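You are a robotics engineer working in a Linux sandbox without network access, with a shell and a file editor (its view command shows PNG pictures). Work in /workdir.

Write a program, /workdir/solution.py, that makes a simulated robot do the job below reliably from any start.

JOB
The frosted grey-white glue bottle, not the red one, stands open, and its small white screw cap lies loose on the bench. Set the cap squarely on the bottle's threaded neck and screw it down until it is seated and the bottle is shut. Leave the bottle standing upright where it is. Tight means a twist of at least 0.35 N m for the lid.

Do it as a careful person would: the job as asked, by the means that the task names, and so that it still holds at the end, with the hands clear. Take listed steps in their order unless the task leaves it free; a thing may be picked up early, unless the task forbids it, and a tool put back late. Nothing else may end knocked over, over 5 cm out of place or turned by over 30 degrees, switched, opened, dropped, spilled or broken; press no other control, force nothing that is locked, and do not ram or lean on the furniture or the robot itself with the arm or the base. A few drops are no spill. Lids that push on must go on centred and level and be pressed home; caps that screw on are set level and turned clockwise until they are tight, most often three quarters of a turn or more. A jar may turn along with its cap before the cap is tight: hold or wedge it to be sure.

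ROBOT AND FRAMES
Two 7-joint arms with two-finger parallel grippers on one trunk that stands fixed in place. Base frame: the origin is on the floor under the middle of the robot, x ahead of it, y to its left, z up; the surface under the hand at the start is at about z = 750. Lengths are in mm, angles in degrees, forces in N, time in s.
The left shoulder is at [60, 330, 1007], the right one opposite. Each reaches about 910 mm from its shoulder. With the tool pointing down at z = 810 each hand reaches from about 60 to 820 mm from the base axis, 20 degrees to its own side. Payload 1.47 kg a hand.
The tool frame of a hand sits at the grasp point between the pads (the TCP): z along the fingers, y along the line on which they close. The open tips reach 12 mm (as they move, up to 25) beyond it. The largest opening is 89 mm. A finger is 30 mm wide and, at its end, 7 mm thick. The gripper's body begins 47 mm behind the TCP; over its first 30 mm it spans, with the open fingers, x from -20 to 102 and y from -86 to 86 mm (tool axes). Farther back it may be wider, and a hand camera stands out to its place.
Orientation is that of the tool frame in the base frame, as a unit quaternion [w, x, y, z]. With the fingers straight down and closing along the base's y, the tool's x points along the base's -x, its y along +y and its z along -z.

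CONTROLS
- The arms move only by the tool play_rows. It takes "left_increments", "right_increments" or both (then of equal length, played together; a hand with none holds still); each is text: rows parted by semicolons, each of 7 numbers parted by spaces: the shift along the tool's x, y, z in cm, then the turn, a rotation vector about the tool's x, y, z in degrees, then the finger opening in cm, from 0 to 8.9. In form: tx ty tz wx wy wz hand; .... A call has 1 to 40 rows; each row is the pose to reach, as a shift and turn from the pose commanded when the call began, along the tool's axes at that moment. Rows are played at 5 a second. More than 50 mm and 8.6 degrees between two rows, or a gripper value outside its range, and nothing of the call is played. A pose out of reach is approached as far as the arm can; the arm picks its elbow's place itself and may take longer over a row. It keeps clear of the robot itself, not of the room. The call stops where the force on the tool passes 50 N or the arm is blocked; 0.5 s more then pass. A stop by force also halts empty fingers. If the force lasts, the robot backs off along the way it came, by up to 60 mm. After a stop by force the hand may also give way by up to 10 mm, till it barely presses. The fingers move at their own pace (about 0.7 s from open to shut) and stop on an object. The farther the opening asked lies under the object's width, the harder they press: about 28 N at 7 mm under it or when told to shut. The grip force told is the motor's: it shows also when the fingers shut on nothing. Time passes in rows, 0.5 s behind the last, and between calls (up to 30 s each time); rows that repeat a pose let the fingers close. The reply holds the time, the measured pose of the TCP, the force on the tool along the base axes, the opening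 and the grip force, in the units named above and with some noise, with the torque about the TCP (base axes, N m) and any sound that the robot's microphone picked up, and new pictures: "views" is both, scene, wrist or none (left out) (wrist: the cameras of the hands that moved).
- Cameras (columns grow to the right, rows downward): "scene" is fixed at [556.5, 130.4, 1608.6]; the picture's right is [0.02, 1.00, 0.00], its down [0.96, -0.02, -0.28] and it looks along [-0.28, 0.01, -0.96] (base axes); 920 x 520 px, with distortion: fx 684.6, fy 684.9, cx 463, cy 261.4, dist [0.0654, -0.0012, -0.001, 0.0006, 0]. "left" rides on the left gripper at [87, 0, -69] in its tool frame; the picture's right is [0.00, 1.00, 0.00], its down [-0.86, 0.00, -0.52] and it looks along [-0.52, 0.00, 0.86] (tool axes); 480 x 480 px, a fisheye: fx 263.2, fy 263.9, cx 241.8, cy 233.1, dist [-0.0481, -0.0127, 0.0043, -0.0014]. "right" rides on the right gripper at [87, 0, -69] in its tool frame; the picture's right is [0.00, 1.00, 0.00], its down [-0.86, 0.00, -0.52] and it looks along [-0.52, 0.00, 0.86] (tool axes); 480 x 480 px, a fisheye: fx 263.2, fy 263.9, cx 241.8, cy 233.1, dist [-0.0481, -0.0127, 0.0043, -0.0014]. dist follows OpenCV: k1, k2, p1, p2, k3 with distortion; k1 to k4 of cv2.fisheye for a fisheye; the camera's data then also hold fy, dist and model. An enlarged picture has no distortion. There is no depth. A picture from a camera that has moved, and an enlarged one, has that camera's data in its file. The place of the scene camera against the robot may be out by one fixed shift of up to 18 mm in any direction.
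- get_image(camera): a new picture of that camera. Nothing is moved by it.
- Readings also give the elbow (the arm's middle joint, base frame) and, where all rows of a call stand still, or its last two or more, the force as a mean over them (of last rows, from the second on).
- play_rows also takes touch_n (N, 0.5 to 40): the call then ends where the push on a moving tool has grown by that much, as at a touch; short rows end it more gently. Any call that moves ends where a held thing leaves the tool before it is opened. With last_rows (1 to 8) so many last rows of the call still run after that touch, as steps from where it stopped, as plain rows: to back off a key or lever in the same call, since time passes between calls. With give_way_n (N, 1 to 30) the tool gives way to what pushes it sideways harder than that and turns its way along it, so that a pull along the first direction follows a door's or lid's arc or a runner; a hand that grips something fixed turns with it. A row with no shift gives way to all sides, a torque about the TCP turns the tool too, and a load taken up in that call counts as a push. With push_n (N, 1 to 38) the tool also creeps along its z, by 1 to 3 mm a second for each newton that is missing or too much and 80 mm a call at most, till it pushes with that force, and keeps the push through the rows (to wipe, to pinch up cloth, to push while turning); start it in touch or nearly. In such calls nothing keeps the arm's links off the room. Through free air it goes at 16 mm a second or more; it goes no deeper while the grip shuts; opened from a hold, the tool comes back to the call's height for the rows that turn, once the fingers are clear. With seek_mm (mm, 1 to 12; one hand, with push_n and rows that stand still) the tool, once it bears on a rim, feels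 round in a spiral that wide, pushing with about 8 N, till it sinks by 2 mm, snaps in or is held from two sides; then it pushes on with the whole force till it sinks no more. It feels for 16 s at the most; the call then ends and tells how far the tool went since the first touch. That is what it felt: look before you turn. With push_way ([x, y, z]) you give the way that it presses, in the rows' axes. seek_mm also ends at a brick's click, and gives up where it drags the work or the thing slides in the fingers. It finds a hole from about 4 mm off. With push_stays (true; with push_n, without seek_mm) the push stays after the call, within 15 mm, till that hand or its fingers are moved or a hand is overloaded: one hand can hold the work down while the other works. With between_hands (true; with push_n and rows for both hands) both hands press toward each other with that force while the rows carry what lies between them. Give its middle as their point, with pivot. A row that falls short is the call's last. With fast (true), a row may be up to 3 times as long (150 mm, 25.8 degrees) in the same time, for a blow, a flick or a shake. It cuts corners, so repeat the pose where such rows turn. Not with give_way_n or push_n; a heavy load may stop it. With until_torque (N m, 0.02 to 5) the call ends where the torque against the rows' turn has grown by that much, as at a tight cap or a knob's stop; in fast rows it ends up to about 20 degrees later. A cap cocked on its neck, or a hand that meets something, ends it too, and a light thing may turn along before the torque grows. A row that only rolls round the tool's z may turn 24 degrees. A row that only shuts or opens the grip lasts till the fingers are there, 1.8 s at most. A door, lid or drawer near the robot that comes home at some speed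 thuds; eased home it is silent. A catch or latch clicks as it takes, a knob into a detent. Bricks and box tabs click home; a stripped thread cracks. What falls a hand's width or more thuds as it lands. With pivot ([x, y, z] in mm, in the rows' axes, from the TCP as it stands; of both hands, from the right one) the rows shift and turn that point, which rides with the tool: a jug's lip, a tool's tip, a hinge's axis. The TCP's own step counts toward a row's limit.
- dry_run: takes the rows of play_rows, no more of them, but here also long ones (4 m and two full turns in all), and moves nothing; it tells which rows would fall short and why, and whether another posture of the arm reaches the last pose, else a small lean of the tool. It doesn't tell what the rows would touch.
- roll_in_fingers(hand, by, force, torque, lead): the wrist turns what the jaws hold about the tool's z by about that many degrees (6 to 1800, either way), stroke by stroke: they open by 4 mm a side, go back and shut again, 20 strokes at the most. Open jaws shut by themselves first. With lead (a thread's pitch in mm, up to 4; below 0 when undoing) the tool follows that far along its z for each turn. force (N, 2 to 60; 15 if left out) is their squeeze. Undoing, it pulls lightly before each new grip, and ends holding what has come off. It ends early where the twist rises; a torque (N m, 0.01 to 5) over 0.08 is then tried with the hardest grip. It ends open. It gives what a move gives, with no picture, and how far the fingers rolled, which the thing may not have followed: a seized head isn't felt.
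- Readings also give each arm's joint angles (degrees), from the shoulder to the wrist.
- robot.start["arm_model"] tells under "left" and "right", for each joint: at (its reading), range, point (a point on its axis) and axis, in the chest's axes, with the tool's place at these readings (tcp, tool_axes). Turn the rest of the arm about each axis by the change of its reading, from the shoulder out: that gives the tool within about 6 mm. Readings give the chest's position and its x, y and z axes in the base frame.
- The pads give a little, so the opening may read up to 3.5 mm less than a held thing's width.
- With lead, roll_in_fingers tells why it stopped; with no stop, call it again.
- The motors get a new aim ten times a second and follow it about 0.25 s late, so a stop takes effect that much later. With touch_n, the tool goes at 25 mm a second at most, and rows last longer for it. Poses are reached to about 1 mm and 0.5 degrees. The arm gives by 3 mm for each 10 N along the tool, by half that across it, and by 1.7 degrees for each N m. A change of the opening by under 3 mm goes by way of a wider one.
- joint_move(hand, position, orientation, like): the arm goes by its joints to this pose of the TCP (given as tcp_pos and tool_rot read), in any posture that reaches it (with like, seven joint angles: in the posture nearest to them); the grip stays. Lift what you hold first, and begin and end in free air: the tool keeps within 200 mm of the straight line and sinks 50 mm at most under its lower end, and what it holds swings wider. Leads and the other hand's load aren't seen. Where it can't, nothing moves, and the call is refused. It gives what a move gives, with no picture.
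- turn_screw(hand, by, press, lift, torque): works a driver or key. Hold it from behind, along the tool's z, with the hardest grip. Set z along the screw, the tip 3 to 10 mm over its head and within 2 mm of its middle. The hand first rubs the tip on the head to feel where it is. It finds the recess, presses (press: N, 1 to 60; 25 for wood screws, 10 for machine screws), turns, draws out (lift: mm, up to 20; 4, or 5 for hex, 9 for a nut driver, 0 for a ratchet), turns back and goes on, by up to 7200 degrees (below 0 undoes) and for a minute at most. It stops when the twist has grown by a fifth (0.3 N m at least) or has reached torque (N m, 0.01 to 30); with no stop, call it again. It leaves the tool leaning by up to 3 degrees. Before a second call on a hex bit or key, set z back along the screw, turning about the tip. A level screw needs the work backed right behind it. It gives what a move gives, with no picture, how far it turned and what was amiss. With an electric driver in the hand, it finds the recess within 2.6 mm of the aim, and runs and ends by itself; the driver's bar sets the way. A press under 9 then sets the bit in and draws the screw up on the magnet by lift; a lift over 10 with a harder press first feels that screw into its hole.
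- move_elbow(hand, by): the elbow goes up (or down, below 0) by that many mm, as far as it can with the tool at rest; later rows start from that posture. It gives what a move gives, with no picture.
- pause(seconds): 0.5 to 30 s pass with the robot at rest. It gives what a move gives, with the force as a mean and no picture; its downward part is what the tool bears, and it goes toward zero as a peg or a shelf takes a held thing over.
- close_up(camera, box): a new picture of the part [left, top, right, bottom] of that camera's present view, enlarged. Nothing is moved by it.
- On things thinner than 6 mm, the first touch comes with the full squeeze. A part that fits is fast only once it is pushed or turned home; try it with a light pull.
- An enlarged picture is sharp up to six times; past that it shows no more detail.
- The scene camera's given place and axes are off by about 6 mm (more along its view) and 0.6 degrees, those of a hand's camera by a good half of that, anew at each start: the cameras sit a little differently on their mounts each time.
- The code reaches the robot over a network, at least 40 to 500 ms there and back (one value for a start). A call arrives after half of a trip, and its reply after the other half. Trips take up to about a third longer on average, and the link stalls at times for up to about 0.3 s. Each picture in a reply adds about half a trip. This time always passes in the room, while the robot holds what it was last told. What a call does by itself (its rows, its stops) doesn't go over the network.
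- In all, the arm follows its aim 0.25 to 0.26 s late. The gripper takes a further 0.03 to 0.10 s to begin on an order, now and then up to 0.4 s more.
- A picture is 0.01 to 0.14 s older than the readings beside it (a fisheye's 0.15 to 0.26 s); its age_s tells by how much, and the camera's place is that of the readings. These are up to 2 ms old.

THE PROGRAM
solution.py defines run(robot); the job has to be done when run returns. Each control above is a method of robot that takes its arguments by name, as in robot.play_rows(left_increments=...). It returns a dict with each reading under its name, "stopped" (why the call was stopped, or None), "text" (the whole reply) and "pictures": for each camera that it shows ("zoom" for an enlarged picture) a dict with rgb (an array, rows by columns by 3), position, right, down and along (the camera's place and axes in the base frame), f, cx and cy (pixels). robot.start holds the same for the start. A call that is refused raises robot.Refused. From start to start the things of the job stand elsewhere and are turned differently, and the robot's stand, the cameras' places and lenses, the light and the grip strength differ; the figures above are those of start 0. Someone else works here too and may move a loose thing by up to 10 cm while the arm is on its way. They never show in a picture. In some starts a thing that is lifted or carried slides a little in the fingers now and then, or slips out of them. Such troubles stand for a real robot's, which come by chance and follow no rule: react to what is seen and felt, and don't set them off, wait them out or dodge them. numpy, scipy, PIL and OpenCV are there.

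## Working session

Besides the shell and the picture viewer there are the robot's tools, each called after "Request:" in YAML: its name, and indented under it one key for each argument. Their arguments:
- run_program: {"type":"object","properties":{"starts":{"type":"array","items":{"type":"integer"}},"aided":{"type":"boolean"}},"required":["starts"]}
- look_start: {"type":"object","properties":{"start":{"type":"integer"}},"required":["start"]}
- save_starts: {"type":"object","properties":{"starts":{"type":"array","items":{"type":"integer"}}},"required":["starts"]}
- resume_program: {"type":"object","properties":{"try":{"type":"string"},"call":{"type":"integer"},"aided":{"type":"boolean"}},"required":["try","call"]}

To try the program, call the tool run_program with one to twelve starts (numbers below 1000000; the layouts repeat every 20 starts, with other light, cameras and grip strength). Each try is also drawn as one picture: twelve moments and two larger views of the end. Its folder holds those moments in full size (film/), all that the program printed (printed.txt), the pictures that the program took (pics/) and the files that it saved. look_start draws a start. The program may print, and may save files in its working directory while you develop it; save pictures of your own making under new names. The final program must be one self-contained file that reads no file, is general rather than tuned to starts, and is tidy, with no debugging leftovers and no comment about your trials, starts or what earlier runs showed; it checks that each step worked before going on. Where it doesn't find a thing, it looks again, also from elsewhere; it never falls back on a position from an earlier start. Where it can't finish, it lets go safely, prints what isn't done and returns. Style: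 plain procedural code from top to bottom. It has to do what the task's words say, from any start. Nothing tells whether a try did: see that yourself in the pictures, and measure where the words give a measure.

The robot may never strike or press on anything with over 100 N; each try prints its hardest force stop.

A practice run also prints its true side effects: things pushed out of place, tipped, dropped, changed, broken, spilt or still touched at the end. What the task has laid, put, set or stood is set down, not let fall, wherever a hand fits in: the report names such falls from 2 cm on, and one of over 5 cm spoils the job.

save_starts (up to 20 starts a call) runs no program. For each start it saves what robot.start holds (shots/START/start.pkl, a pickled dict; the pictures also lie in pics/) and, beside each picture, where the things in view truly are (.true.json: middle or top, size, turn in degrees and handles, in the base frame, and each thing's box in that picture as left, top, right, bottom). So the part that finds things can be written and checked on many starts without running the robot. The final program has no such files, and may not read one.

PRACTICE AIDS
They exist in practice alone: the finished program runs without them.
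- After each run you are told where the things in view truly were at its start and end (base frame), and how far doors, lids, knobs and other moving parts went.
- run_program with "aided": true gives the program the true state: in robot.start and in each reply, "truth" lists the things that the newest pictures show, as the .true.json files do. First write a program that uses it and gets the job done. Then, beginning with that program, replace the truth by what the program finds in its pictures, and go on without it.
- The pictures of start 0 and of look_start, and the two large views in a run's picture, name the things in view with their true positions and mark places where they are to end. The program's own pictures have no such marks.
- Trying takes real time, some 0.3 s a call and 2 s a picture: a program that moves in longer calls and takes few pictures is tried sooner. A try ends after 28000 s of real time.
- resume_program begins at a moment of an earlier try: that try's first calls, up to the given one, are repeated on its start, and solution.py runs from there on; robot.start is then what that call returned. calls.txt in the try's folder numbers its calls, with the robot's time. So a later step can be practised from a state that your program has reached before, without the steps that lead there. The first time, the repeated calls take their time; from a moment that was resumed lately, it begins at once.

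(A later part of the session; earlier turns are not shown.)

Request:
run_program:
  starts: [120,121,122,123,124,125,126,127,128,129,130,139]
  aided: false

```text
start 120: the program ran to its end; ended at 193 s after 100 calls; force stops 0; side effects: none; picture: runs/028_start120/film.png
truly, at the start (base frame, mm): glue bottle middle [493.0, 156.0, 811.0], turned -89.0 degrees; lid middle [470.0, -20.0, 758.0], turned 90.0 degrees; lid middle [700.0, 200.0, 878.0], turned 46.0 degrees; bag of spare wheels middle [642.0, 332.0, 754.0]; glue remover bottle middle [700.0, 200.0, 816.0], turned 46.0 degrees; glue-stained reject hull middle [743.0, 16.0, 767.0], turned 152.0 degrees; frosted plastic cup middle [659.0, 433.0, 793.0], turned 90.0 degrees; tank hull middle [760.0, 55.0, 759.0], turned 151.0 degrees; domed cream lid middle [716.0, 341.0, 779.0], turned 90.0 degrees
truly, at the end (base frame, mm): glue bottle middle [492.0, 157.0, 811.0], turned -90.0 degrees; lid middle [492.0, 157.0, 869.0], turned 142.0 degrees; lid middle [700.0, 200.0, 878.0], turned 46.0 degrees; glue remover bottle middle [700.0, 200.0, 816.0], turned 46.0 degrees; glue-stained reject hull middle [743.0, 16.0, 767.0], turned 152.0 degrees; bag of spare wheels middle [642.0, 332.0, 754.0]; tank hull middle [760.0, 55.0, 759.0], turned 151.0 degrees; domed cream lid middle [716.0, 341.0, 779.0], turned 90.0 degrees; hand cream pot middle [716.0, 341.0, 759.0], turned 90.0 degrees; hair tie middle [717.0, 344.0, 752.0]; frosted plastic cup middle [659.0, 433.0, 793.0], turned 90.0 degrees; rolled tape stub middle [765.0, 346.0, 754.0], turned 93.0 degrees; taped toothpick middle [801.0, 239.0, 752.0], turned -173.0 degrees; wheel dish middle [793.0, 330.0, 757.0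], turned 90.0 degrees; hatch cover middle [717.0, 432.0, 752.0], turned 90.0 degrees
truly, parts that move: dial turns from 0 (shut) to 355 (open) degrees: 0 at the start, 0 to 0 on the way, 0 at the end; drying fan vanes turns from 0 (shut) to 180 (open) degrees: 0 at the start, 0 to 0 on the way, 0 at the end; drying fan speed dial turns from 0 (shut) to 120 (open) degrees: 0 at the start, 0 to 0 on the way, 0 at the end

start 121: the program ran to its end; ended at 214 s after 87 calls; force stops 0; side effects: none; picture: runs/028_start121/film.png
truly, at the start (base frame, mm): glue bottle middle [257.0, 219.0, 811.0], turned 43.0 degrees; frosted plastic cup middle [609.0, 433.0, 793.0], turned 90.0 degrees; lid middle [420.0, -20.0, 758.0], turned 90.0 degrees; masking tape middle [545.0, 570.0, 762.0], turned 90.0 degrees; lid middle [650.0, 200.0, 878.0], turned 46.0 degrees; bag of spare wheels middle [592.0, 332.0, 754.0]; domed cream lid middle [666.0, 341.0, 779.0], turned 90.0 degrees; hatch cover middle [668.0, 431.0, 752.0], turned 90.0 degrees; hand cream pot middle [666.0, 341.0, 759.0], turned 90.0 degrees; mud flap middle [688.0, 429.0, 754.0], turned -171.0 degrees; glue-stained reject hull middle [693.0, 16.0, 767.0], turned 152.0 degrees; taped flap dish middle [698.0, 443.0, 756.0], turned 90.0 degrees; hair tie middle [667.0, 344.0, 752.0]; mud flap middle [697.0, 421.0, 754.0], turned 10.0 degrees; glue remover bottle middle [650.0, 200.0, 816.0], turned 46.0 degrees; reject bin middle [595.0, 720.0, 813.0], turned 90.0 degrees
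truly, at the end (base frame, mm): glue bottle middle [257.0, 219.0, 811.0], turned 43.0 degrees; lid middle [257.0, 219.0, 869.0], turned 177.0 degrees; lid middle [650.0, 200.0, 878.0], turned 46.0 degrees; glue remover bottle middle [650.0, 200.0, 816.0], turned 46.0 degrees; bag of spare wheels middle [592.0, 332.0, 754.0]; glue-stained reject hull middle [693.0, 16.0, 767.0], turned 152.0 degrees; tank hull middle [710.0, 54.0, 759.0], turned 151.0 degrees
truly, parts that move: dial turns from 0 (shut) to 355 (open) degrees: 0 at the start, 0 to 0 on the way, 0 at the end; drying fan vanes turns from 0 (shut) to 180 (open) degrees: 0 at the start, 0 to 0 on the way, 0 at the end; drying fan speed dial turns from 0 (shut) to 120 (open) degrees: 0 at the start, 0 to 0 on the way, 0 at the end

start 122: the program ran to its end; ended at 166 s after 76 calls; force stops 0; side effects: none; picture: runs/028_start122/film.png
truly, at the start (base frame, mm): glue bottle middle [412.0, 184.0, 811.0], turned -135.0 degrees; lid middle [470.0, -70.0, 758.0], turned 90.0 degrees; frosted plastic cup middle [659.0, 383.0, 793.0], turned 90.0 degrees; lid middle [700.0, 150.0, 878.0], turned 46.0 degrees; bag of spare wheels middle [642.0, 282.0, 754.0]; masking tape middle [595.0, 520.0, 762.0], turned 90.0 degrees; domed cream lid middle [716.0, 291.0, 779.0], turned 90.0 degrees; glue remover bottle middle [700.0, 150.0, 816.0], turned 46.0 degrees; hand cream pot middle [716.0, 291.0, 759.0], turned 90.0 degrees; hair tie middle [717.0, 294.0, 752.0]; taped flap dish middle [748.0, 393.0, 756.0], turned 90.0 degrees
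truly, at the end (base frame, mm): glue bottle middle [412.0, 184.0, 811.0], turned -135.0 degrees; lid middle [412.0, 184.0, 869.0], turned 150.0 degrees; lid middle [700.0, 150.0, 878.0], turned 46.0 degrees; glue remover bottle middle [700.0, 150.0, 816.0], turned 46.0 degrees; bag of spare wheels middle [642.0, 282.0, 754.0]; glue-stained reject hull middle [743.0, -34.0, 767.0], turned 152.0 degrees; frosted plastic cup middle [659.0, 383.0, 793.0], turned 90.0 degrees; tank hull middle [760.0, 4.0, 759.0], turned 151.0 degrees; domed cream lid middle [716.0, 291.0, 779.0], turned 90.0 degrees; hand cream pot middle [716.0, 291.0, 759.0], turned 90.0 degrees; hair tie middle [717.0, 294.0, 752.0]
truly, parts that move: dial turns from 0 (shut) to 355 (open) degrees: 0 at the start, 0 to 0 on the way, 0 at the end

start 123: the program ran to its end; ended at 175 s after 80 calls; force stops 0; side effects: none; picture: runs/028_start123/film.png
truly, at the start (base frame, mm): glue bottle middle [441.0, 48.0, 811.0], turned 145.0 degrees; lid middle [470.0, -120.0, 758.0], turned 90.0 degrees; lid middle [700.0, 100.0, 878.0], turned 46.0 degrees; glue remover bottle middle [700.0, 100.0, 816.0], turned 46.0 degrees; bag of spare wheels middle [642.0, 232.0, 754.0]; glue-stained reject hull middle [744.0, -84.0, 767.0], turned 152.0 degrees
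truly, at the end (base frame, mm): glue bottle middle [441.0, 49.0, 811.0], turned 144.0 degrees; lid middle [441.0, 49.0, 869.0], turned 158.0 degrees; lid middle [700.0, 100.0, 878.0], turned 46.0 degrees; glue remover bottle middle [700.0, 100.0, 816.0], turned 46.0 degrees; glue-stained reject hull middle [744.0, -84.0, 767.0], turned 152.0 degrees; bag of spare wheels middle [642.0, 232.0, 754.0]; tank hull middle [760.0, -45.0, 759.0], turned 151.0 degrees; domed cream lid middle [716.0, 241.0, 779.0], turned 90.0 degrees; hand cream pot middle [716.0, 241.0, 759.0], turned 90.0 degrees; frosted plastic cup middle [659.0, 333.0, 793.0], turned 90.0 degrees; hair tie middle [717.0, 244.0, 752.0]

start 124: the program ran to its end; ended at 182 s after 81 calls; force stops 0; side effects: none; picture: runs/028_start124/film.png
truly, at the start (base frame, mm): glue bottle middle [314.0, 194.0, 811.0], turned -112.0 degrees; lid middle [420.0, -70.0, 758.0], turned 90.0 degrees; lid middle [650.0, 150.0, 878.0], turned 46.0 degrees; frosted plastic cup middle [609.0, 383.0, 793.0], turned 90.0 degrees; bag of spare wheels middle [592.0, 282.0, 754.0]; glue remover bottle middle [650.0, 150.0, 816.0], turned 46.0 degrees; masking tape middle [545.0, 520.0, 762.0], turned 90.0 degrees; domed cream lid middle [666.0, 291.0, 779.0], turned 90.0 degrees; glue-stained reject hull middle [693.0, -34.0, 767.0], turned 152.0 degrees
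truly, at the end (base frame, mm): glue bottle middle [314.0, 194.0, 811.0], turned -112.0 degrees; lid middle [314.0, 194.0, 869.0], turned 175.0 degrees; lid middle [650.0, 150.0, 878.0], turned 46.0 degrees; glue remover bottle middle [650.0, 150.0, 816.0], turned 46.0 degrees; bag of spare wheels middle [592.0, 282.0, 754.0]; glue-stained reject hull middle [693.0, -34.0, 767.0], turned 152.0 degrees; tank hull middle [710.0, 4.0, 759.0], turned 151.0 degrees; frosted plastic cup middle [609.0, 383.0, 793.0], turned 90.0 degrees; domed cream lid middle [666.0, 291.0, 779.0], turned 90.0 degrees; hand cream pot middle [666.0, 291.0, 759.0], turned 90.0 degrees; hair tie middle [667.0, 294.0, 752.0]
truly, parts that move: dial turns from 0 (shut) to 355 (open) degrees: 0 at the start, 0 to 0 on the way, 0 at the end; drying fan vanes turns from 0 (shut) to 180 (open) degrees: 0 at the start, 0 to 0 on the way, 0 at the end

start 125: the program ran to its end; ended at 185 s after 82 calls; force stops 0; side effects: none; picture: runs/028_start125/film.png
truly, at the start (base frame, mm): glue bottle middle [412.0, 113.0, 811.0], turned 72.0 degrees; lid middle [700.0, 150.0, 878.0], turned 46.0 degrees; frosted plastic cup middle [659.0, 383.0, 793.0], turned 90.0 degrees; bag of spare wheels middle [642.0, 282.0, 754.0]; lid middle [470.0, -70.0, 758.0], turned 90.0 degrees; glue remover bottle middle [700.0, 150.0, 816.0], turned 46.0 degrees; domed cream lid middle [716.0, 291.0, 779.0], turned 90.0 degrees; masking tape middle [595.0, 520.0, 762.0], turned 90.0 degrees; hand cream pot middle [716.0, 291.0, 759.0], turned 90.0 degrees; hair tie middle [717.0, 294.0, 752.0]; taped flap dish middle [747.0, 394.0, 756.0], turned 90.0 degrees
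truly, at the end (base frame, mm): glue bottle middle [412.0, 113.0, 811.0], turned 71.0 degrees; lid middle [412.0, 113.0, 869.0], turned 159.0 degrees; lid middle [700.0, 150.0, 878.0], turned 46.0 degrees; glue remover bottle middle [700.0, 150.0, 816.0], turned 46.0 degrees; glue-stained reject hull middle [743.0, -34.0, 767.0], turned 152.0 degrees; bag of spare wheels middle [642.0, 282.0, 754.0]; tank hull middle [760.0, 5.0, 759.0], turned 151.0 degrees; domed cream lid middle [716.0, 291.0, 779.0], turned 90.0 degrees; frosted plastic cup middle [659.0, 383.0, 793.0], turned 90.0 degrees; hand cream pot middle [716.0, 291.0, 759.0], turned 90.0 degrees; hair tie middle [717.0, 294.0, 752.0]
truly, parts that move: dial turns from 0 (shut) to 355 (open) degrees: 0 at the start, 0 to 0 on the way, 0 at the end; drying fan vanes turns from 0 (shut) to 180 (open) degrees: 0 at the start, 0 to 0 on the way, 0 at the end

start 126: the program ran to its end; ended at 209 s after 94 calls; force stops 0; side effects: none; picture: runs/028_start126/film.png
truly, at the start (base frame, mm): glue bottle middle [471.0, -176.0, 811.0], turned -106.0 degrees; drying fan vanes middle [483.0, -693.0, 1015.0], turned to 0.0 degrees (shut 0.0, open 180.0); lid middle [470.0, -70.0, 758.0], turned 90.0 degrees; dial middle [610.0, -510.0, 798.0], turned to 0.0 degrees (shut 0.0, open 355.0); lid middle [700.0, 150.0, 878.0], turned 46.0 degrees; curing timer middle [610.0, -510.0, 767.0], turned 100.0 degrees; drying fan middle [446.0, -712.0, 949.0], turned 117.0 degrees; glue remover bottle middle [700.0, 150.0, 816.0], turned 46.0 degrees; drying fan speed dial middle [508.0, -680.0, 797.0], turned to 0.0 degrees (shut 0.0, open 120.0)
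truly, at the end (base frame, mm): glue bottle middle [473.0, -176.0, 811.0], turned -106.0 degrees; lid middle [473.0, -176.0, 869.0], turned -180.0 degrees; lid middle [700.0, 150.0, 878.0], turned 46.0 degrees; glue remover bottle middle [700.0, 150.0, 816.0], turned 46.0 degrees; glue-stained reject hull middle [743.0, -34.0, 767.0], turned 152.0 degrees; tank hull middle [760.0, 4.0, 759.0], turned 151.0 degrees; bag of spare wheels middle [642.0, 282.0, 754.0]; dial middle [610.0, -510.0, 798.0], turned to 0.0 degrees (shut 0.0, open 355.0); curing timer middle [610.0, -510.0, 767.0], turned 100.0 degrees; domed cream lid middle [716.0, 291.0, 779.0], turned 90.0 degrees
truly, parts that move: drying fan vanes turns from 0 (shut) to 180 (open) degrees: 0 at the start, 0 to 0 on the way, 0 at the end; dial turns from 0 (shut) to 355 (open) degrees: 0 at the start, 0 to 0 on the way, 0 at the end; drying fan speed dial turns from 0 (shut) to 120 (open) degrees: 0 at the start, 0 to 0 on the way, 0 at the end

start 127: the program ran to its end; ended at 170 s after 75 calls; force stops 0; side effects: none; picture: runs/028_start127/film.png
truly, at the start (base frame, mm): glue bottle middle [427.0, 201.0, 811.0], turned 160.0 degrees; lid middle [420.0, -70.0, 758.0], turned 90.0 degrees; frosted plastic cup middle [609.0, 383.0, 793.0], turned 90.0 degrees; lid middle [650.0, 150.0, 878.0], turned 46.0 degrees; bag of spare wheels middle [592.0, 282.0, 754.0]; masking tape middle [545.0, 520.0, 762.0], turned 90.0 degrees; glue remover bottle middle [650.0, 150.0, 816.0], turned 46.0 degrees; domed cream lid middle [666.0, 291.0, 779.0], turned 90.0 degrees; glue-stained reject hull middle [693.0, -34.0, 767.0], turned 152.0 degrees; hand cream pot middle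 [666.0, 291.0, 759.0], turned 90.0 degrees; hair tie middle [667.0, 294.0, 752.0]; tank hull middle [710.0, 4.0, 759.0], turned 151.0 degrees; taped flap dish middle [698.0, 393.0, 756.0], turned 90.0 degrees; reject bin middle [595.0, 670.0, 813.0], turned 90.0 degrees; wheel dish middle [743.0, 279.0, 757.0], turned 90.0 degrees
truly, at the end (base frame, mm): glue bottle middle [427.0, 201.0, 811.0], turned 160.0 degrees; lid middle [427.0, 201.0, 869.0], turned 155.0 degrees; lid middle [650.0, 150.0, 878.0], turned 46.0 degrees; glue remover bottle middle [650.0, 150.0, 816.0], turned 46.0 degrees; bag of spare wheels middle [592.0, 282.0, 754.0]; glue-stained reject hull middle [693.0, -34.0, 767.0], turned 152.0 degrees; frosted plastic cup middle [609.0, 383.0, 793.0], turned 90.0 degrees; domed cream lid middle [666.0, 291.0, 779.0], turned 90.0 degrees; tank hull middle [710.0, 4.0, 759.0], turned 151.0 degrees; hand cream pot middle [666.0, 291.0, 759.0], turned 90.0 degrees; hair tie middle [667.0, 294.0, 752.0]; hatch cover middle [668.0, 381.0, 752.0], turned 90.0 degrees; rolled tape stub middle [715.0, 295.0, 754.0], turned 93.0 degrees; spare wheel middle [727.0, 255.0, 753.0], turned 90.0 degrees; armour plate middle [725.0, 281.0, 752.0], turned 130.0 degrees; armour plate middle [724.0, 298.0, 752.0], turned 110.0 degrees
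truly, parts that move: dial turns from 0 (shut) to 355 (open) degrees: 0 at the start, 0 to 0 on the way, 0 at the end; drying fan vanes turns from 0 (shut) to 180 (open) degrees: 0 at the start, 0 to 0 on the way, 0 at the end

start 128: the program ran to its end; ended at 174 s after 79 calls; force stops 0; side effects: none; picture: runs/028_start128/film.png
truly, at the start (base frame, mm): glue bottle middle [475.0, 172.0, 811.0], turned -53.0 degrees; frosted plastic cup middle [659.0, 383.0, 793.0], turned 90.0 degrees; bag of spare wheels middle [642.0, 282.0, 754.0]; lid middle [700.0, 150.0, 878.0], turned 46.0 degrees; domed cream lid middle [716.0, 291.0, 779.0], turned 90.0 degrees; glue remover bottle middle [700.0, 150.0, 816.0], turned 46.0 degrees; lid middle [470.0, -70.0, 758.0], turned 90.0 degrees; masking tape middle [595.0, 520.0, 762.0], turned 90.0 degrees; hand cream pot middle [716.0, 291.0, 759.0], turned 90.0 degrees; hair tie middle [717.0, 294.0, 752.0]; taped flap dish middle [747.0, 394.0, 756.0], turned 90.0 degrees; wheel dish middle [793.0, 280.0, 757.0], turned 90.0 degrees
truly, at the end (base frame, mm): glue bottle middle [475.0, 172.0, 811.0], turned -54.0 degrees; lid middle [475.0, 172.0, 869.0], turned 148.0 degrees; lid middle [700.0, 150.0, 878.0], turned 46.0 degrees; glue remover bottle middle [700.0, 150.0, 816.0], turned 46.0 degrees; bag of spare wheels middle [642.0, 282.0, 754.0]; glue-stained reject hull middle [743.0, -34.0, 767.0], turned 152.0 degrees; tank hull middle [760.0, 5.0, 759.0], turned 151.0 degrees; domed cream lid middle [716.0, 291.0, 779.0], turned 90.0 degrees; frosted plastic cup middle [659.0, 383.0, 793.0], turned 90.0 degrees; hand cream pot middle [716.0, 291.0, 759.0], turned 90.0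 degrees; hair tie middle [717.0, 294.0, 752.0]; mud flap middle [738.0, 379.0, 754.0], turned -171.0 degrees; wheel dish middle [793.0, 280.0, 757.0], turned 90.0 degrees; mud flap middle [737.0, 380.0, 752.0], turned 122.0 degrees; mud flap middle [747.0, 372.0, 754.0], turned 10.0 degrees; mud flap middle [746.0, 371.0, 752.0], turned -138.0 degrees
truly, parts that move: dial turns from 0 (shut) to 355 (open) degrees: 0 at the start, 0 to 0 on the way, 0 at the end

start 129: the program ran to its end; ended at 161 s after 77 calls; force stops 0; side effects: none; picture: runs/028_start129/film.png
truly, at the start (base frame, mm): glue bottle middle [333.0, -123.0, 811.0], turned -159.0 degrees; lid middle [470.0, -70.0, 758.0], turned 90.0 degrees; lid middle [700.0, 150.0, 878.0], turned 46.0 degrees; glue remover bottle middle [700.0, 150.0, 816.0], turned 46.0 degrees; glue-stained reject hull middle [743.0, -34.0, 767.0], turned 152.0 degrees; tank hull middle [760.0, 5.0, 759.0], turned 151.0 degrees
truly, at the end (base frame, mm): glue bottle middle [334.0, -123.0, 811.0], turned -159.0 degrees; lid middle [334.0, -123.0, 869.0], turned -146.0 degrees; lid middle [700.0, 150.0, 878.0], turned 46.0 degrees; glue remover bottle middle [700.0, 150.0, 816.0], turned 46.0 degrees; glue-stained reject hull middle [743.0, -34.0, 767.0], turned 152.0 degrees; tank hull middle [760.0, 5.0, 759.0], turned 151.0 degrees; bag of spare wheels middle [642.0, 282.0, 754.0]
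truly, parts that move: dial turns from 0 (shut) to 355 (open) degrees: 0 at the start, 0 to 0 on the way, 0 at the end

start 130: the program ran to its end; ended at 195 s after 77 calls; force stops 0; side effects: none; picture: runs/028_start130/film.png
truly, at the start (base frame, mm): glue bottle middle [545.0, 138.0, 811.0], turned -111.0 degrees; lid middle [520.0, -70.0, 758.0], turned 90.0 degrees; lid middle [750.0, 150.0, 878.0], turned 46.0 degrees
truly, at the end (base frame, mm): glue bottle middle [545.0, 138.0, 811.0], turned -112.0 degrees; lid middle [545.0, 138.0, 869.0], turned 147.0 degrees; lid middle [750.0, 150.0, 878.0], turned 46.0 degrees; glue remover bottle middle [750.0, 150.0, 816.0], turned 46.0 degrees; glue-stained reject hull middle [793.0, -34.0, 767.0], turned 152.0 degrees; bag of spare wheels middle [692.0, 282.0, 754.0]; tank hull middle [810.0, 5.0, 759.0], turned 151.0 degrees; domed cream lid middle [766.0, 291.0, 779.0], turned 90.0 degrees; hand cream pot middle [766.0, 291.0, 759.0], turned 90.0 degrees; frosted plastic cup middle [709.0, 383.0, 793.0], turned 90.0 degrees; hair tie middle [767.0, 294.0, 752.0]; taped toothpick middle [851.0, 189.0, 752.0], turned -173.0 degrees; wheel dish middle [843.0, 280.0, 757.0], turned 90.0 degrees; glue needle middle [920.0, 194.0, 788.0], turned 91.0 degrees; taped flap dish middle [797.0, 394.0, 756.0], turned 90.0 degrees

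start 139: the program ran to its end; ended at 189 s after 90 calls; force stops 0; side effects: none; picture: runs/028_start139/film.png
truly, at the start (base frame, mm): glue bottle middle [263.0, 72.0, 811.0], turned 170.0 degrees; lid middle [650.0, 150.0, 878.0], turned 46.0 degrees; lid middle [420.0, -70.0, 758.0], turned 90.0 degrees; glue remover bottle middle [650.0, 150.0, 816.0], turned 46.0 degrees; bag of spare wheels middle [592.0, 282.0, 754.0]; frosted plastic cup middle [609.0, 383.0, 793.0], turned 90.0 degrees; domed cream lid middle [666.0, 291.0, 779.0], turned 90.0 degrees; hand cream pot middle [666.0, 291.0, 759.0], turned 90.0 degrees; hair tie middle [667.0, 294.0, 752.0]; wheel dish middle [743.0, 279.0, 757.0], turned 90.0 degrees; masking tape middle [545.0, 520.0, 762.0], turned 90.0 degrees; taped flap dish middle [697.0, 394.0, 756.0], turned 90.0 degrees
truly, at the end (base frame, mm): glue bottle middle [264.0, 72.0, 811.0], turned 170.0 degrees; lid middle [264.0, 72.0, 869.0], turned 177.0 degrees; lid middle [650.0, 150.0, 878.0], turned 46.0 degrees; glue remover bottle middle [650.0, 150.0, 816.0], turned 46.0 degrees; glue-stained reject hull middle [693.0, -34.0, 767.0], turned 152.0 degrees; tank hull middle [710.0, 5.0, 759.0], turned 151.0 degrees
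truly, parts that move: dial turns from 0 (shut) to 355 (open) degrees: 0 at the start, 0 to 0 on the way, 0 at the end; drying fan vanes turns from 0 (shut) to 180 (open) degrees: 0 at the start, 0 to 0 on the way, 0 at the end
```

```bash
cd /workdir && sed -n 320,478p solution.py
```

```text
def increments(rig, arm, rows):
    """Rows of (shift, turn) at the hand's present opening, as the robot takes them."""
    rows = [[*np.divide(row[:3], 10), *row[3:], rig["gap"][arm] / 10] for row in rows]
    return {arm + "_increments": "; ".join(" ".join(f"{value:.3f}" for value in row) for row in rows)}


def play(rig, arm, rows, **options):
    """Play the rows; tell why they stopped, if they did."""
    rig["now"] = rig["robot"].play_rows(**increments(rig, arm, rows), **options)
    return rig["now"]["stopped"]


def fingers(rig, arm, gap):
    rig["gap"][arm], rig["load"][arm] = gap, None
    play(rig, arm, np.zeros((2, 6)))
    return rig["now"][arm + "_finger_gap"]


def line_to(rig, arm, target, yaw, lean):
    """The ends of a move as (x, y, z, yaw, lean); the wrist rolls the way that keeps it inside its range."""
    place, *angles = stance(rig, arm)
    ends = np.array([[*place, *angles], [*target, yaw, lean]])
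    for end in ends:
        end[3] = bearing(arm, end[:3]) + wrap(end[3] - bearing(arm, end[:3]))
    return ends


def rows_along(rig, arm, path):
    place, axes = pose(rig["now"], arm)
    turns = [Rotation.from_matrix(axes.T @ attitude(*point[3:])).as_rotvec(degrees=True) for point in path]
    return np.hstack([(path[:, :3] - place) @ axes, turns])


def reaches(rig, arm, target, yaw, lean):
    """Whether the hand could travel over the target, with height to spare, and come down to it."""
    ends = line_to(rig, arm, level(target, TRAVEL + 20), yaw, lean)
    path = np.vstack([np.linspace(*ends, 20), np.linspace(ends[1], [*target, *ends[1, 3:]], 6)])
    return "short" not in rig["robot"].dry_run(**increments(rig, arm, rows_along(rig, arm, path)))["text"]


def glide(rig, arm, target, yaw, lean=0, pace=40, **options):
    """Ease the hand along a straight line."""
    ends = line_to(rig, arm, target, yaw, lean)
    change = ends[1] - ends[0]
    count = int(2 + 1.5 * max(np.linalg.norm(change[:3]) / pace, np.linalg.norm(change[3:]) / 8))
    if count > 38:
        half = ends.mean(0)
        return (glide(rig, arm, half[:3], *half[3:], pace, **options)
                or glide(rig, arm, target, yaw, lean, pace, **options))
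    share = np.minimum(np.arange(1, count + 3) / count, 1)[:, None]
    return play(rig, arm, rows_along(rig, arm, ends[0] + change * share ** 2 * (3 - 2 * share)), **options)


def move(rig, arm, target, yaw, lean=0, within=3.0, **options):
    for _ in range(3):
        stopped = glide(rig, arm, target, yaw, lean, **options)
        require(not stopped, stopped)
        miss = np.linalg.norm(pose(rig["now"], arm)[0] - target)
        if miss < within:
            break
    require(miss < 3, f"the {arm} hand does not reach its place")


def roll(rig, arm, angle, rate, **options):
    """Turn the hand clockwise about its own axis, by rate in each row."""
    count = int(np.ceil(abs(angle) / rate))
    return play(rig, arm, [[0, 0, 0, 0, 0, angle * min(row / count, 1)] for row in range(1, count + 3)], **options)


def swing(rig, arm, target, yaw, lean, joints):
    x, y, z, w = Rotation.from_matrix(attitude(yaw, lean)).as_quat().tolist()
    rig["now"] = rig["robot"].joint_move(hand=arm, position=[float(value) for value in target],
                                         orientation=[w, x, y, z], like=[float(value) for value in joints])
    require(not rig["now"]["stopped"], rig["now"]["stopped"])


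def park(rig, arm):
    swing(rig, arm, [300, 360 * SIDE[arm], 1080], -150 * SIDE[arm], 0, [28, -51, -20, 135, -15, 94, -136])


def look(rig, arm, point, radius):
    """An enlarged picture of the point from the hand's camera."""
    start = rig["robot"].start
    (start_place, start_axes), (place, axes) = pose(start, arm), pose(rig["now"], arm)
    cam = start["pictures"][arm]
    point = start_place + start_axes @ axes.T @ (point - place)
    half = np.clip(cam["f"] * radius / np.linalg.norm(point - cam["position"]), 40, 90)
    middle = np.clip(project(cam, point), half, len(cam["rgb"]) - half)
    box = [int(value) for value in (*(middle - half), *(middle + half))]
    return rig["robot"].close_up(camera=arm, box=box)["pictures"]["zoom"]


def carries_cap(rig, arm):
    return rig["load"][arm] is not None and rig["now"][arm + "_finger_gap"] > 10


def draw_back(rig, arm):
    """Let go of anything but the carried cap, and lift the hand clear."""
    place, yaw, lean = stance(rig, arm)
    holder = lean > HOLD_LEAN - 10
    if rig["gap"][arm] == SHUT and not carries_cap(rig, arm):
        fingers(rig, arm, WIDE if holder else AJAR)
    if place[2] < TRAVEL - 5:
        if holder:
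            glide(rig, arm, place - 90 * toward(yaw), yaw, lean, pace=25)
            place = place - 150 * toward(yaw)
        glide(rig, arm, level(place, TRAVEL + 50 * holder), yaw, lean)


# ---- Finding the bottle and the cap

def watchers(cams, point):
    """The arms whose cameras look down on the point steeply enough, the nearer one first."""
    distances = sorted((apart(point, cam["position"]), arm) for arm, cam in zip(SIDE, cams))
    return [arm for distance, arm in distances if distance < 400]


def find_bottle(rig, cams):
    """The middle of the open bottle's mouth, confirmed in an enlarged picture, or None."""
    guesses = [entry for cam in cams for entry in peaks(*scan(cam, BODY + NECK, MOUTH, 3), 40, 3)]
    for _, guess in sorted(guesses, key=lambda entry: -entry[0]):
        for arm in watchers(cams, guess):
            cam = look(rig, arm, guess - 25 * UP, 65)
            score, place = fit(cam, NECK, guess, 18, finest=0.3)
            if score > MATCH and not is_red(cam, place):
                return drop_to(cam, place, MOUTH)
    return None


def find_cap(rig, cams, bottle):
    """The loose cap's middle and axis, confirmed in an enlarged picture, or None."""
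    for guess in cap_candidates(cams, bottle):
        for arm in watchers(cams, guess):
            cam = look(rig, arm, guess, 45)
            score, place, axis = fit_loose_cap(cam, guess)
            if score > MATCH + 0.15 and is_pale(cam, place) and apart(place, bottle) > 30:
                return place, axis
    return None


def survey(rig):
    """Look over the bench, from one place after another, for the bottle and for the cap unless it is in hand."""
    for x, y, yaw in np.roll(LOOKOUTS, -rig["setbacks"], 0):
        for arm in sorted(SIDE, key=lambda arm: SIDE[arm] * pose(rig["now"], arm)[0][1]):
            swing(rig, arm, [x, y * SIDE[arm], 1060], yaw * SIDE[arm], 0, UPRIGHT_JOINTS)
        cams = [rig["robot"].get_image(camera=arm)["pictures"][arm] for arm in SIDE]
        bottle = find_bottle(rig, cams)
        if bottle is None:
            continue
        if any(carries_cap(rig, arm) for arm in SIDE):
            return bottle, None, free_room(cams, bottle, None)
        cap = find_cap(rig, cams, bottle)
        if cap is not None:
            return bottle, cap, free_room(cams, bottle, cap[0])
    raise LookupError("the open glue bottle is not to be seen" if bottle is None else "the loose cap is not to be seen")


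def opposite_looks(rig, arm, point, yaw):
    """Two pictures from above with the hand turned half round between them: the camera's error cancels."""
```

```bash
cd /workdir && for d in runs/028_start*; do echo "== $d"; cat $d/printed.txt; done; ls runs/028_start120; cat runs/028_start120/calls.txt | cut -c1-200 | head -110
```

```text
== runs/028_start120
== runs/028_start121
== runs/028_start122
== runs/028_start123
== runs/028_start124
== runs/028_start125
== runs/028_start126
== runs/028_start127
== runs/028_start128
== runs/028_start129
== runs/028_start130
== runs/028_start139
calls.txt
film
film.png
pics
printed.txt
solution.py
1 4.0 s joint_move
2 7.8 s joint_move
3 7.9 s get_image
4 8.0 s get_image
5 13.6 s close_up
6 17.9 s close_up
7 22.0 s joint_move
8 27.6 s play_rows
9 27.7 s close_up
10 36.1 s play_rows
11 36.2 s close_up
12 42.8 s play_rows
13 48.8 s play_rows
14 48.9 s close_up
15 57.4 s play_rows
16 57.5 s close_up
17 57.9 s dry_run
18 59.2 s play_rows
19 61.8 s play_rows
20 68.1 s play_rows
21 69.4 s play_rows
22 69.5 s close_up
23 72.3 s play_rows
24 73.6 s play_rows
25 75.0 s play_rows
26 77.6 s play_rows
27 81.0 s play_rows
28 82.0 s play_rows
29 85.0 s joint_move
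30 85.0 s close_up
31 88.1 s play_rows
32 89.4 s play_rows
33 89.5 s close_up
34 91.5 s play_rows
35 92.9 s play_rows
36 94.2 s play_rows
37 94.3 s close_up
38 96.1 s play_rows
39 97.4 s play_rows
40 98.8 s play_rows
41 100.7 s play_rows
42 100.7 s close_up
43 103.2 s play_rows
44 104.5 s play_rows
45 106.1 s play_rows
46 107.4 s play_rows
47 108.8 s play_rows
48 108.8 s close_up
49 110.8 s play_rows
50 112.2 s play_rows
51 113.5 s play_rows
52 113.6 s close_up
53 115.7 s play_rows
54 117.1 s play_rows
55 118.5 s play_rows
56 118.5 s close_up
57 120.9 s play_rows
58 120.9 s close_up
59 122.8 s play_rows
60 124.2 s play_rows
61 125.5 s play_rows
62 125.6 s close_up
63 127.5 s play_rows
64 128.8 s play_rows
65 130.2 s play_rows
66 132.2 s play_rows
67 132.3 s close_up
68 137.5 s play_rows
69 137.5 s close_up
70 139.7 s play_rows
71 140.8 s play_rows
72 142.6 s play_rows
73 142.6 s close_up
74 145.1 s play_rows
75 145.2 s close_up
76 153.6 s play_rows
77 153.6 s close_up
78 155.0 s play_rows
79 158.6 s play_rows
80 160.3 s play_rows
81 161.7 s play_rows
82 161.8 s close_up
83 164.5 s play_rows
84 165.9 s play_rows
85 167.2 s play_rows
86 172.6 s play_rows
87 176.0 s play_rows
88 177.1 s play_rows
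89 178.3 s play_rows
90 179.4 s play_rows
91 180.6 s play_rows
92 181.7 s play_rows
93 182.9 s play_rows
94 184.7 s play_rows
95 184.8 s close_up
96 186.8 s play_rows
97 188.2 s play_rows
98 190.5 s play_rows
99 193.3 s play_rows
100 193.3 s close_up
```

View /workdir/runs/028_start120/film.png

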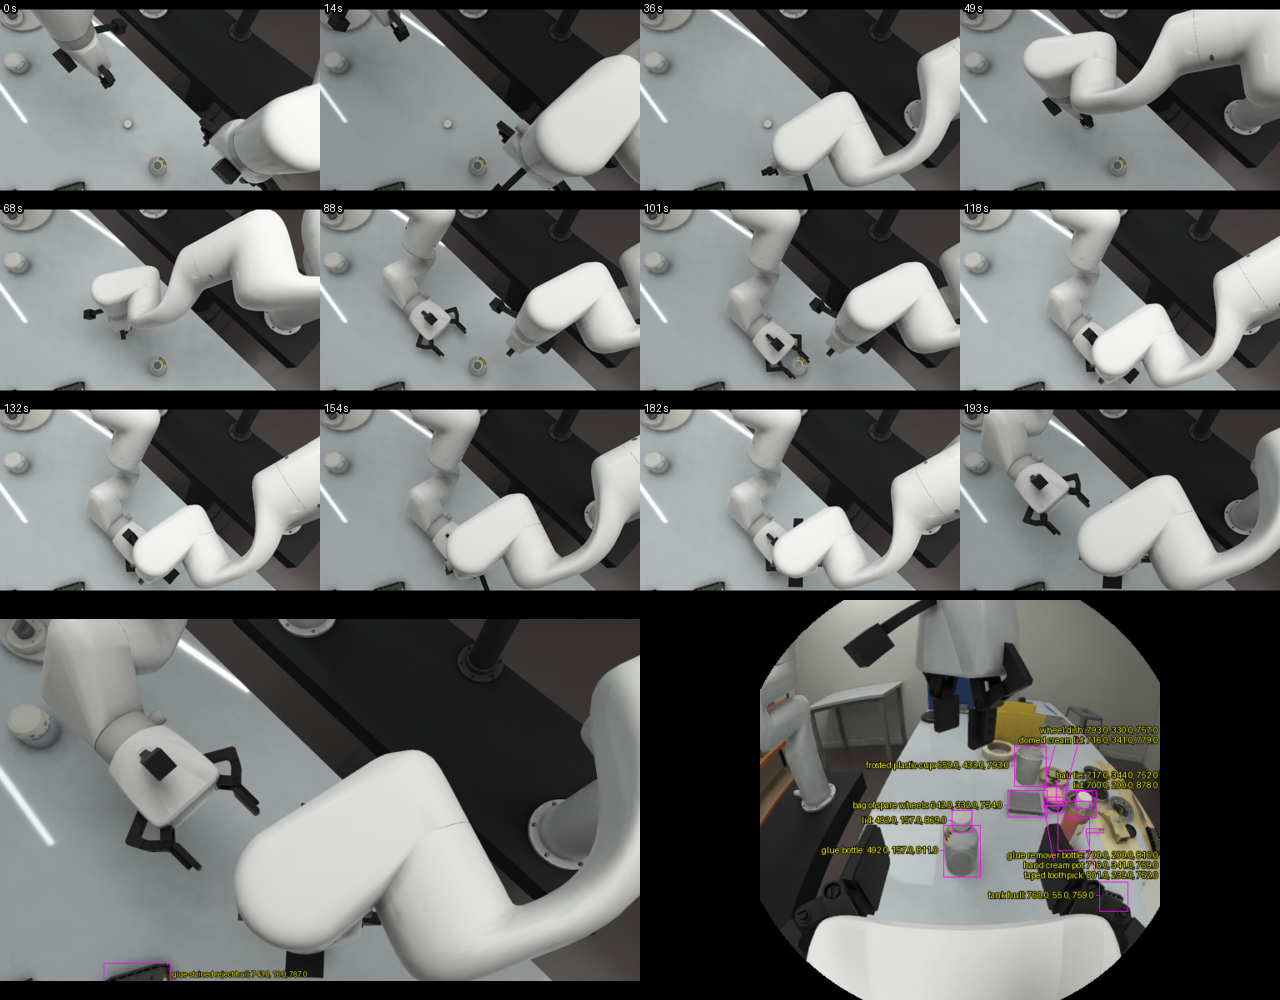

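```bash
cd /workdir && ls runs/028_start120/pics | grep png; cat dev/sheet.py; cat dev/tr.sh; cat dev/wrap.py
```

```text
000_left.png
000_right.png
000_scene.png
004_left.png
005_right.png
006_zoom.png
008_zoom.png
013_zoom.png
016_zoom.png
021_zoom.png
024_zoom.png
031_zoom.png
041_zoom.png
045_zoom.png
050_zoom.png
056_zoom.png
063_zoom.png
068_zoom.png
073_zoom.png
075_zoom.png
080_zoom.png
086_zoom.png
088_zoom.png
093_zoom.png
095_zoom.png
098_zoom.png
104_zoom.png
119_zoom.png
125_zoom.png
from PIL import Image, ImageDraw
import glob,os,sys
def sheet(fs,out,n=6,s=230):
    im=Image.new('RGB',(n*s,((len(fs)+n-1)//n)*s))
    for i,f in enumerate(fs):
        a=Image.open(f).convert('RGB').resize((s,s));ImageDraw.Draw(a).text((3,3),os.path.basename(f),fill=(255,0,0));im.paste(a,(i%n*s,i//n*s))
    im.save(out)
run,pat,a,b,out=sys.argv[1:6]
fs=[f for f in sorted(glob.glob(f'/workdir/runs/{run}/pics/*{pat}.png')) if '/000_' not in f][int(a):int(b)]
sheet(fs,out)
#!/bin/bash
# short trace
for d in "$@"; do echo "## $d"; grep -E "===|!!|find_cap|find_bottle|inspect_cap|plan_pick|plan_lay|screw_cap|unscrew|-> stopped|seek" /workdir/runs/$d/trace.txt | grep -v " roll " | sed -E 's/stopped in row [0-9]+ \((left|right) hand\): //; s/ (left|right) \[[^>]*->/ \1 ->/; s/find_cap +\[[^>]*->/find_cap ->/; s/ Tz.*//; s/the force on the tool changed by as mu[a-z]*/touch/; s/true g\[[^]]*\]\/0/true/' | cut -c1-170; done

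# ---------- development wrapper
import pickle as _pk, time as _time, traceback as _tb
_LOG=[];_T=[];_S={'t':0,'truth':None,'n':0}
def _f(x):
    if isinstance(x,np.ndarray): return str(np.round(x,1).tolist()) if x.size<8 else 'arr'
    if isinstance(x,(float,np.floating)): return f'{x:.2f}'
    if isinstance(x,(tuple,list)): return '('+','.join(_f(v) for v in x)+')' if len(x)<9 else 'list'
    if isinstance(x,dict): return ''
    return str(x)
def _tr():
    out=''
    for t in _S['truth'] or []:
        if t['name']=='glue bottle' or t['name']=='lid' and not(t['centre'][2]==878 and t['centre'][0]>640): out+=f" {t['name'][0]}{[int(v) for v in t['centre']]}/{t['tilt']}"
    return out
def _trace(name):
    g=globals()[name]
    def h(*a,**k):
        try: r=g(*a,**k)
        except Exception as e:
            _T.append(f"{_S['t']:.0f} #{_S['n']} {name} !! {e}");raise
        rig=a[0];extra=''
        if name in('roll','glide','fingers'):
            n=rig['now'];m=a[1]
            if name=='glide' and not (r or k): return r
            extra=f"{n[m+'_tcp_pos']} F{n[m+'_ft_force']} Tz{n[m+'_wrist_torque'][2]},{n[OTHER[m]+'_wrist_torque'][2]} ff{n[m+'_finger_force']} q{[int(v) for v in n[m+'_joint angles']]}"
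        if name in('see','locate','inspect_cap','find_cap','find_bottle'): extra=f"sc{_f(_S['sc'])} true"+_tr()
        _S['sc']=[] if name in('see','locate','inspect_cap','find_cap','find_bottle') else _S.get('sc',[])
        args=' '.join(_f(v) for v in a if not(isinstance(v,str) and ' ' in v) and not(isinstance(v,list)))
        _T.append(f"{_S['t']:.0f} #{_S['n']} {name} {args} -> {_f(r)[:70]} {extra}");return r
    globals()[name]=h
for _n in 'see locate inspect_cap find_cap find_bottle plan_pick plan_hold roll glide fingers screw_cap plan_lay unscrew_cap'.split(): _trace(_n)
_fit=fit
def fit(cam,shape,guess,span,axis=UP,*a,**k):
    r=_fit(cam,shape,guess,span,axis,*a,**k)
    if not a: _S.setdefault('sc',[]).append(r[0]);cam.setdefault('fits',[]).append((shape,r[1],axis,r[0],guess))
    return r
_flc=fit_loose_cap
def fit_loose_cap(cam,guess):
    r=_flc(cam,guess);_S['sc'][-1]=r[0];cam['fits'][-1]=(CAP,r[1],r[2],r[0],guess);return r
_run=run
def run(robot):
    class P: pass
    p=P();p.start=robot.start;p.Refused=robot.Refused
    def mk(name):
        def g(**k):
            r=getattr(robot,name)(**k);_S['t']=r.get('t',_S['t']);_S['n']+=1
            if 'seek_mm' in k: _T.append(f"{_S['t']:.0f} seek {r['stopped']} {[v for n,v in r.items() if 'went' in n]}")
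            if name in('get_image','close_up'): _S['truth']=r.get('truth');_LOG.append((str(_S['n']),k['camera'],r))
            return r
        return g
    for name in 'play_rows joint_move get_image close_up pause roll_in_fingers dry_run'.split(): setattr(p,name,mk(name))
    try: globals().get('_test',_run)(p)
    finally:
        open('trace.txt','w').write('\n'.join(_T)+'\n');_pk.dump(_LOG,open('log.pkl','wb'))
        print('seek',sum(' seek ' in t for t in _T),[t.split('->')[1].strip() for t in _T if ' screw_cap' in t and '->' in t])
```

```bash
cd /workdir && python3 dev/sheet.py 028_start120 zoom 6 24 pics/x120.png
```

```text
(no output)
```

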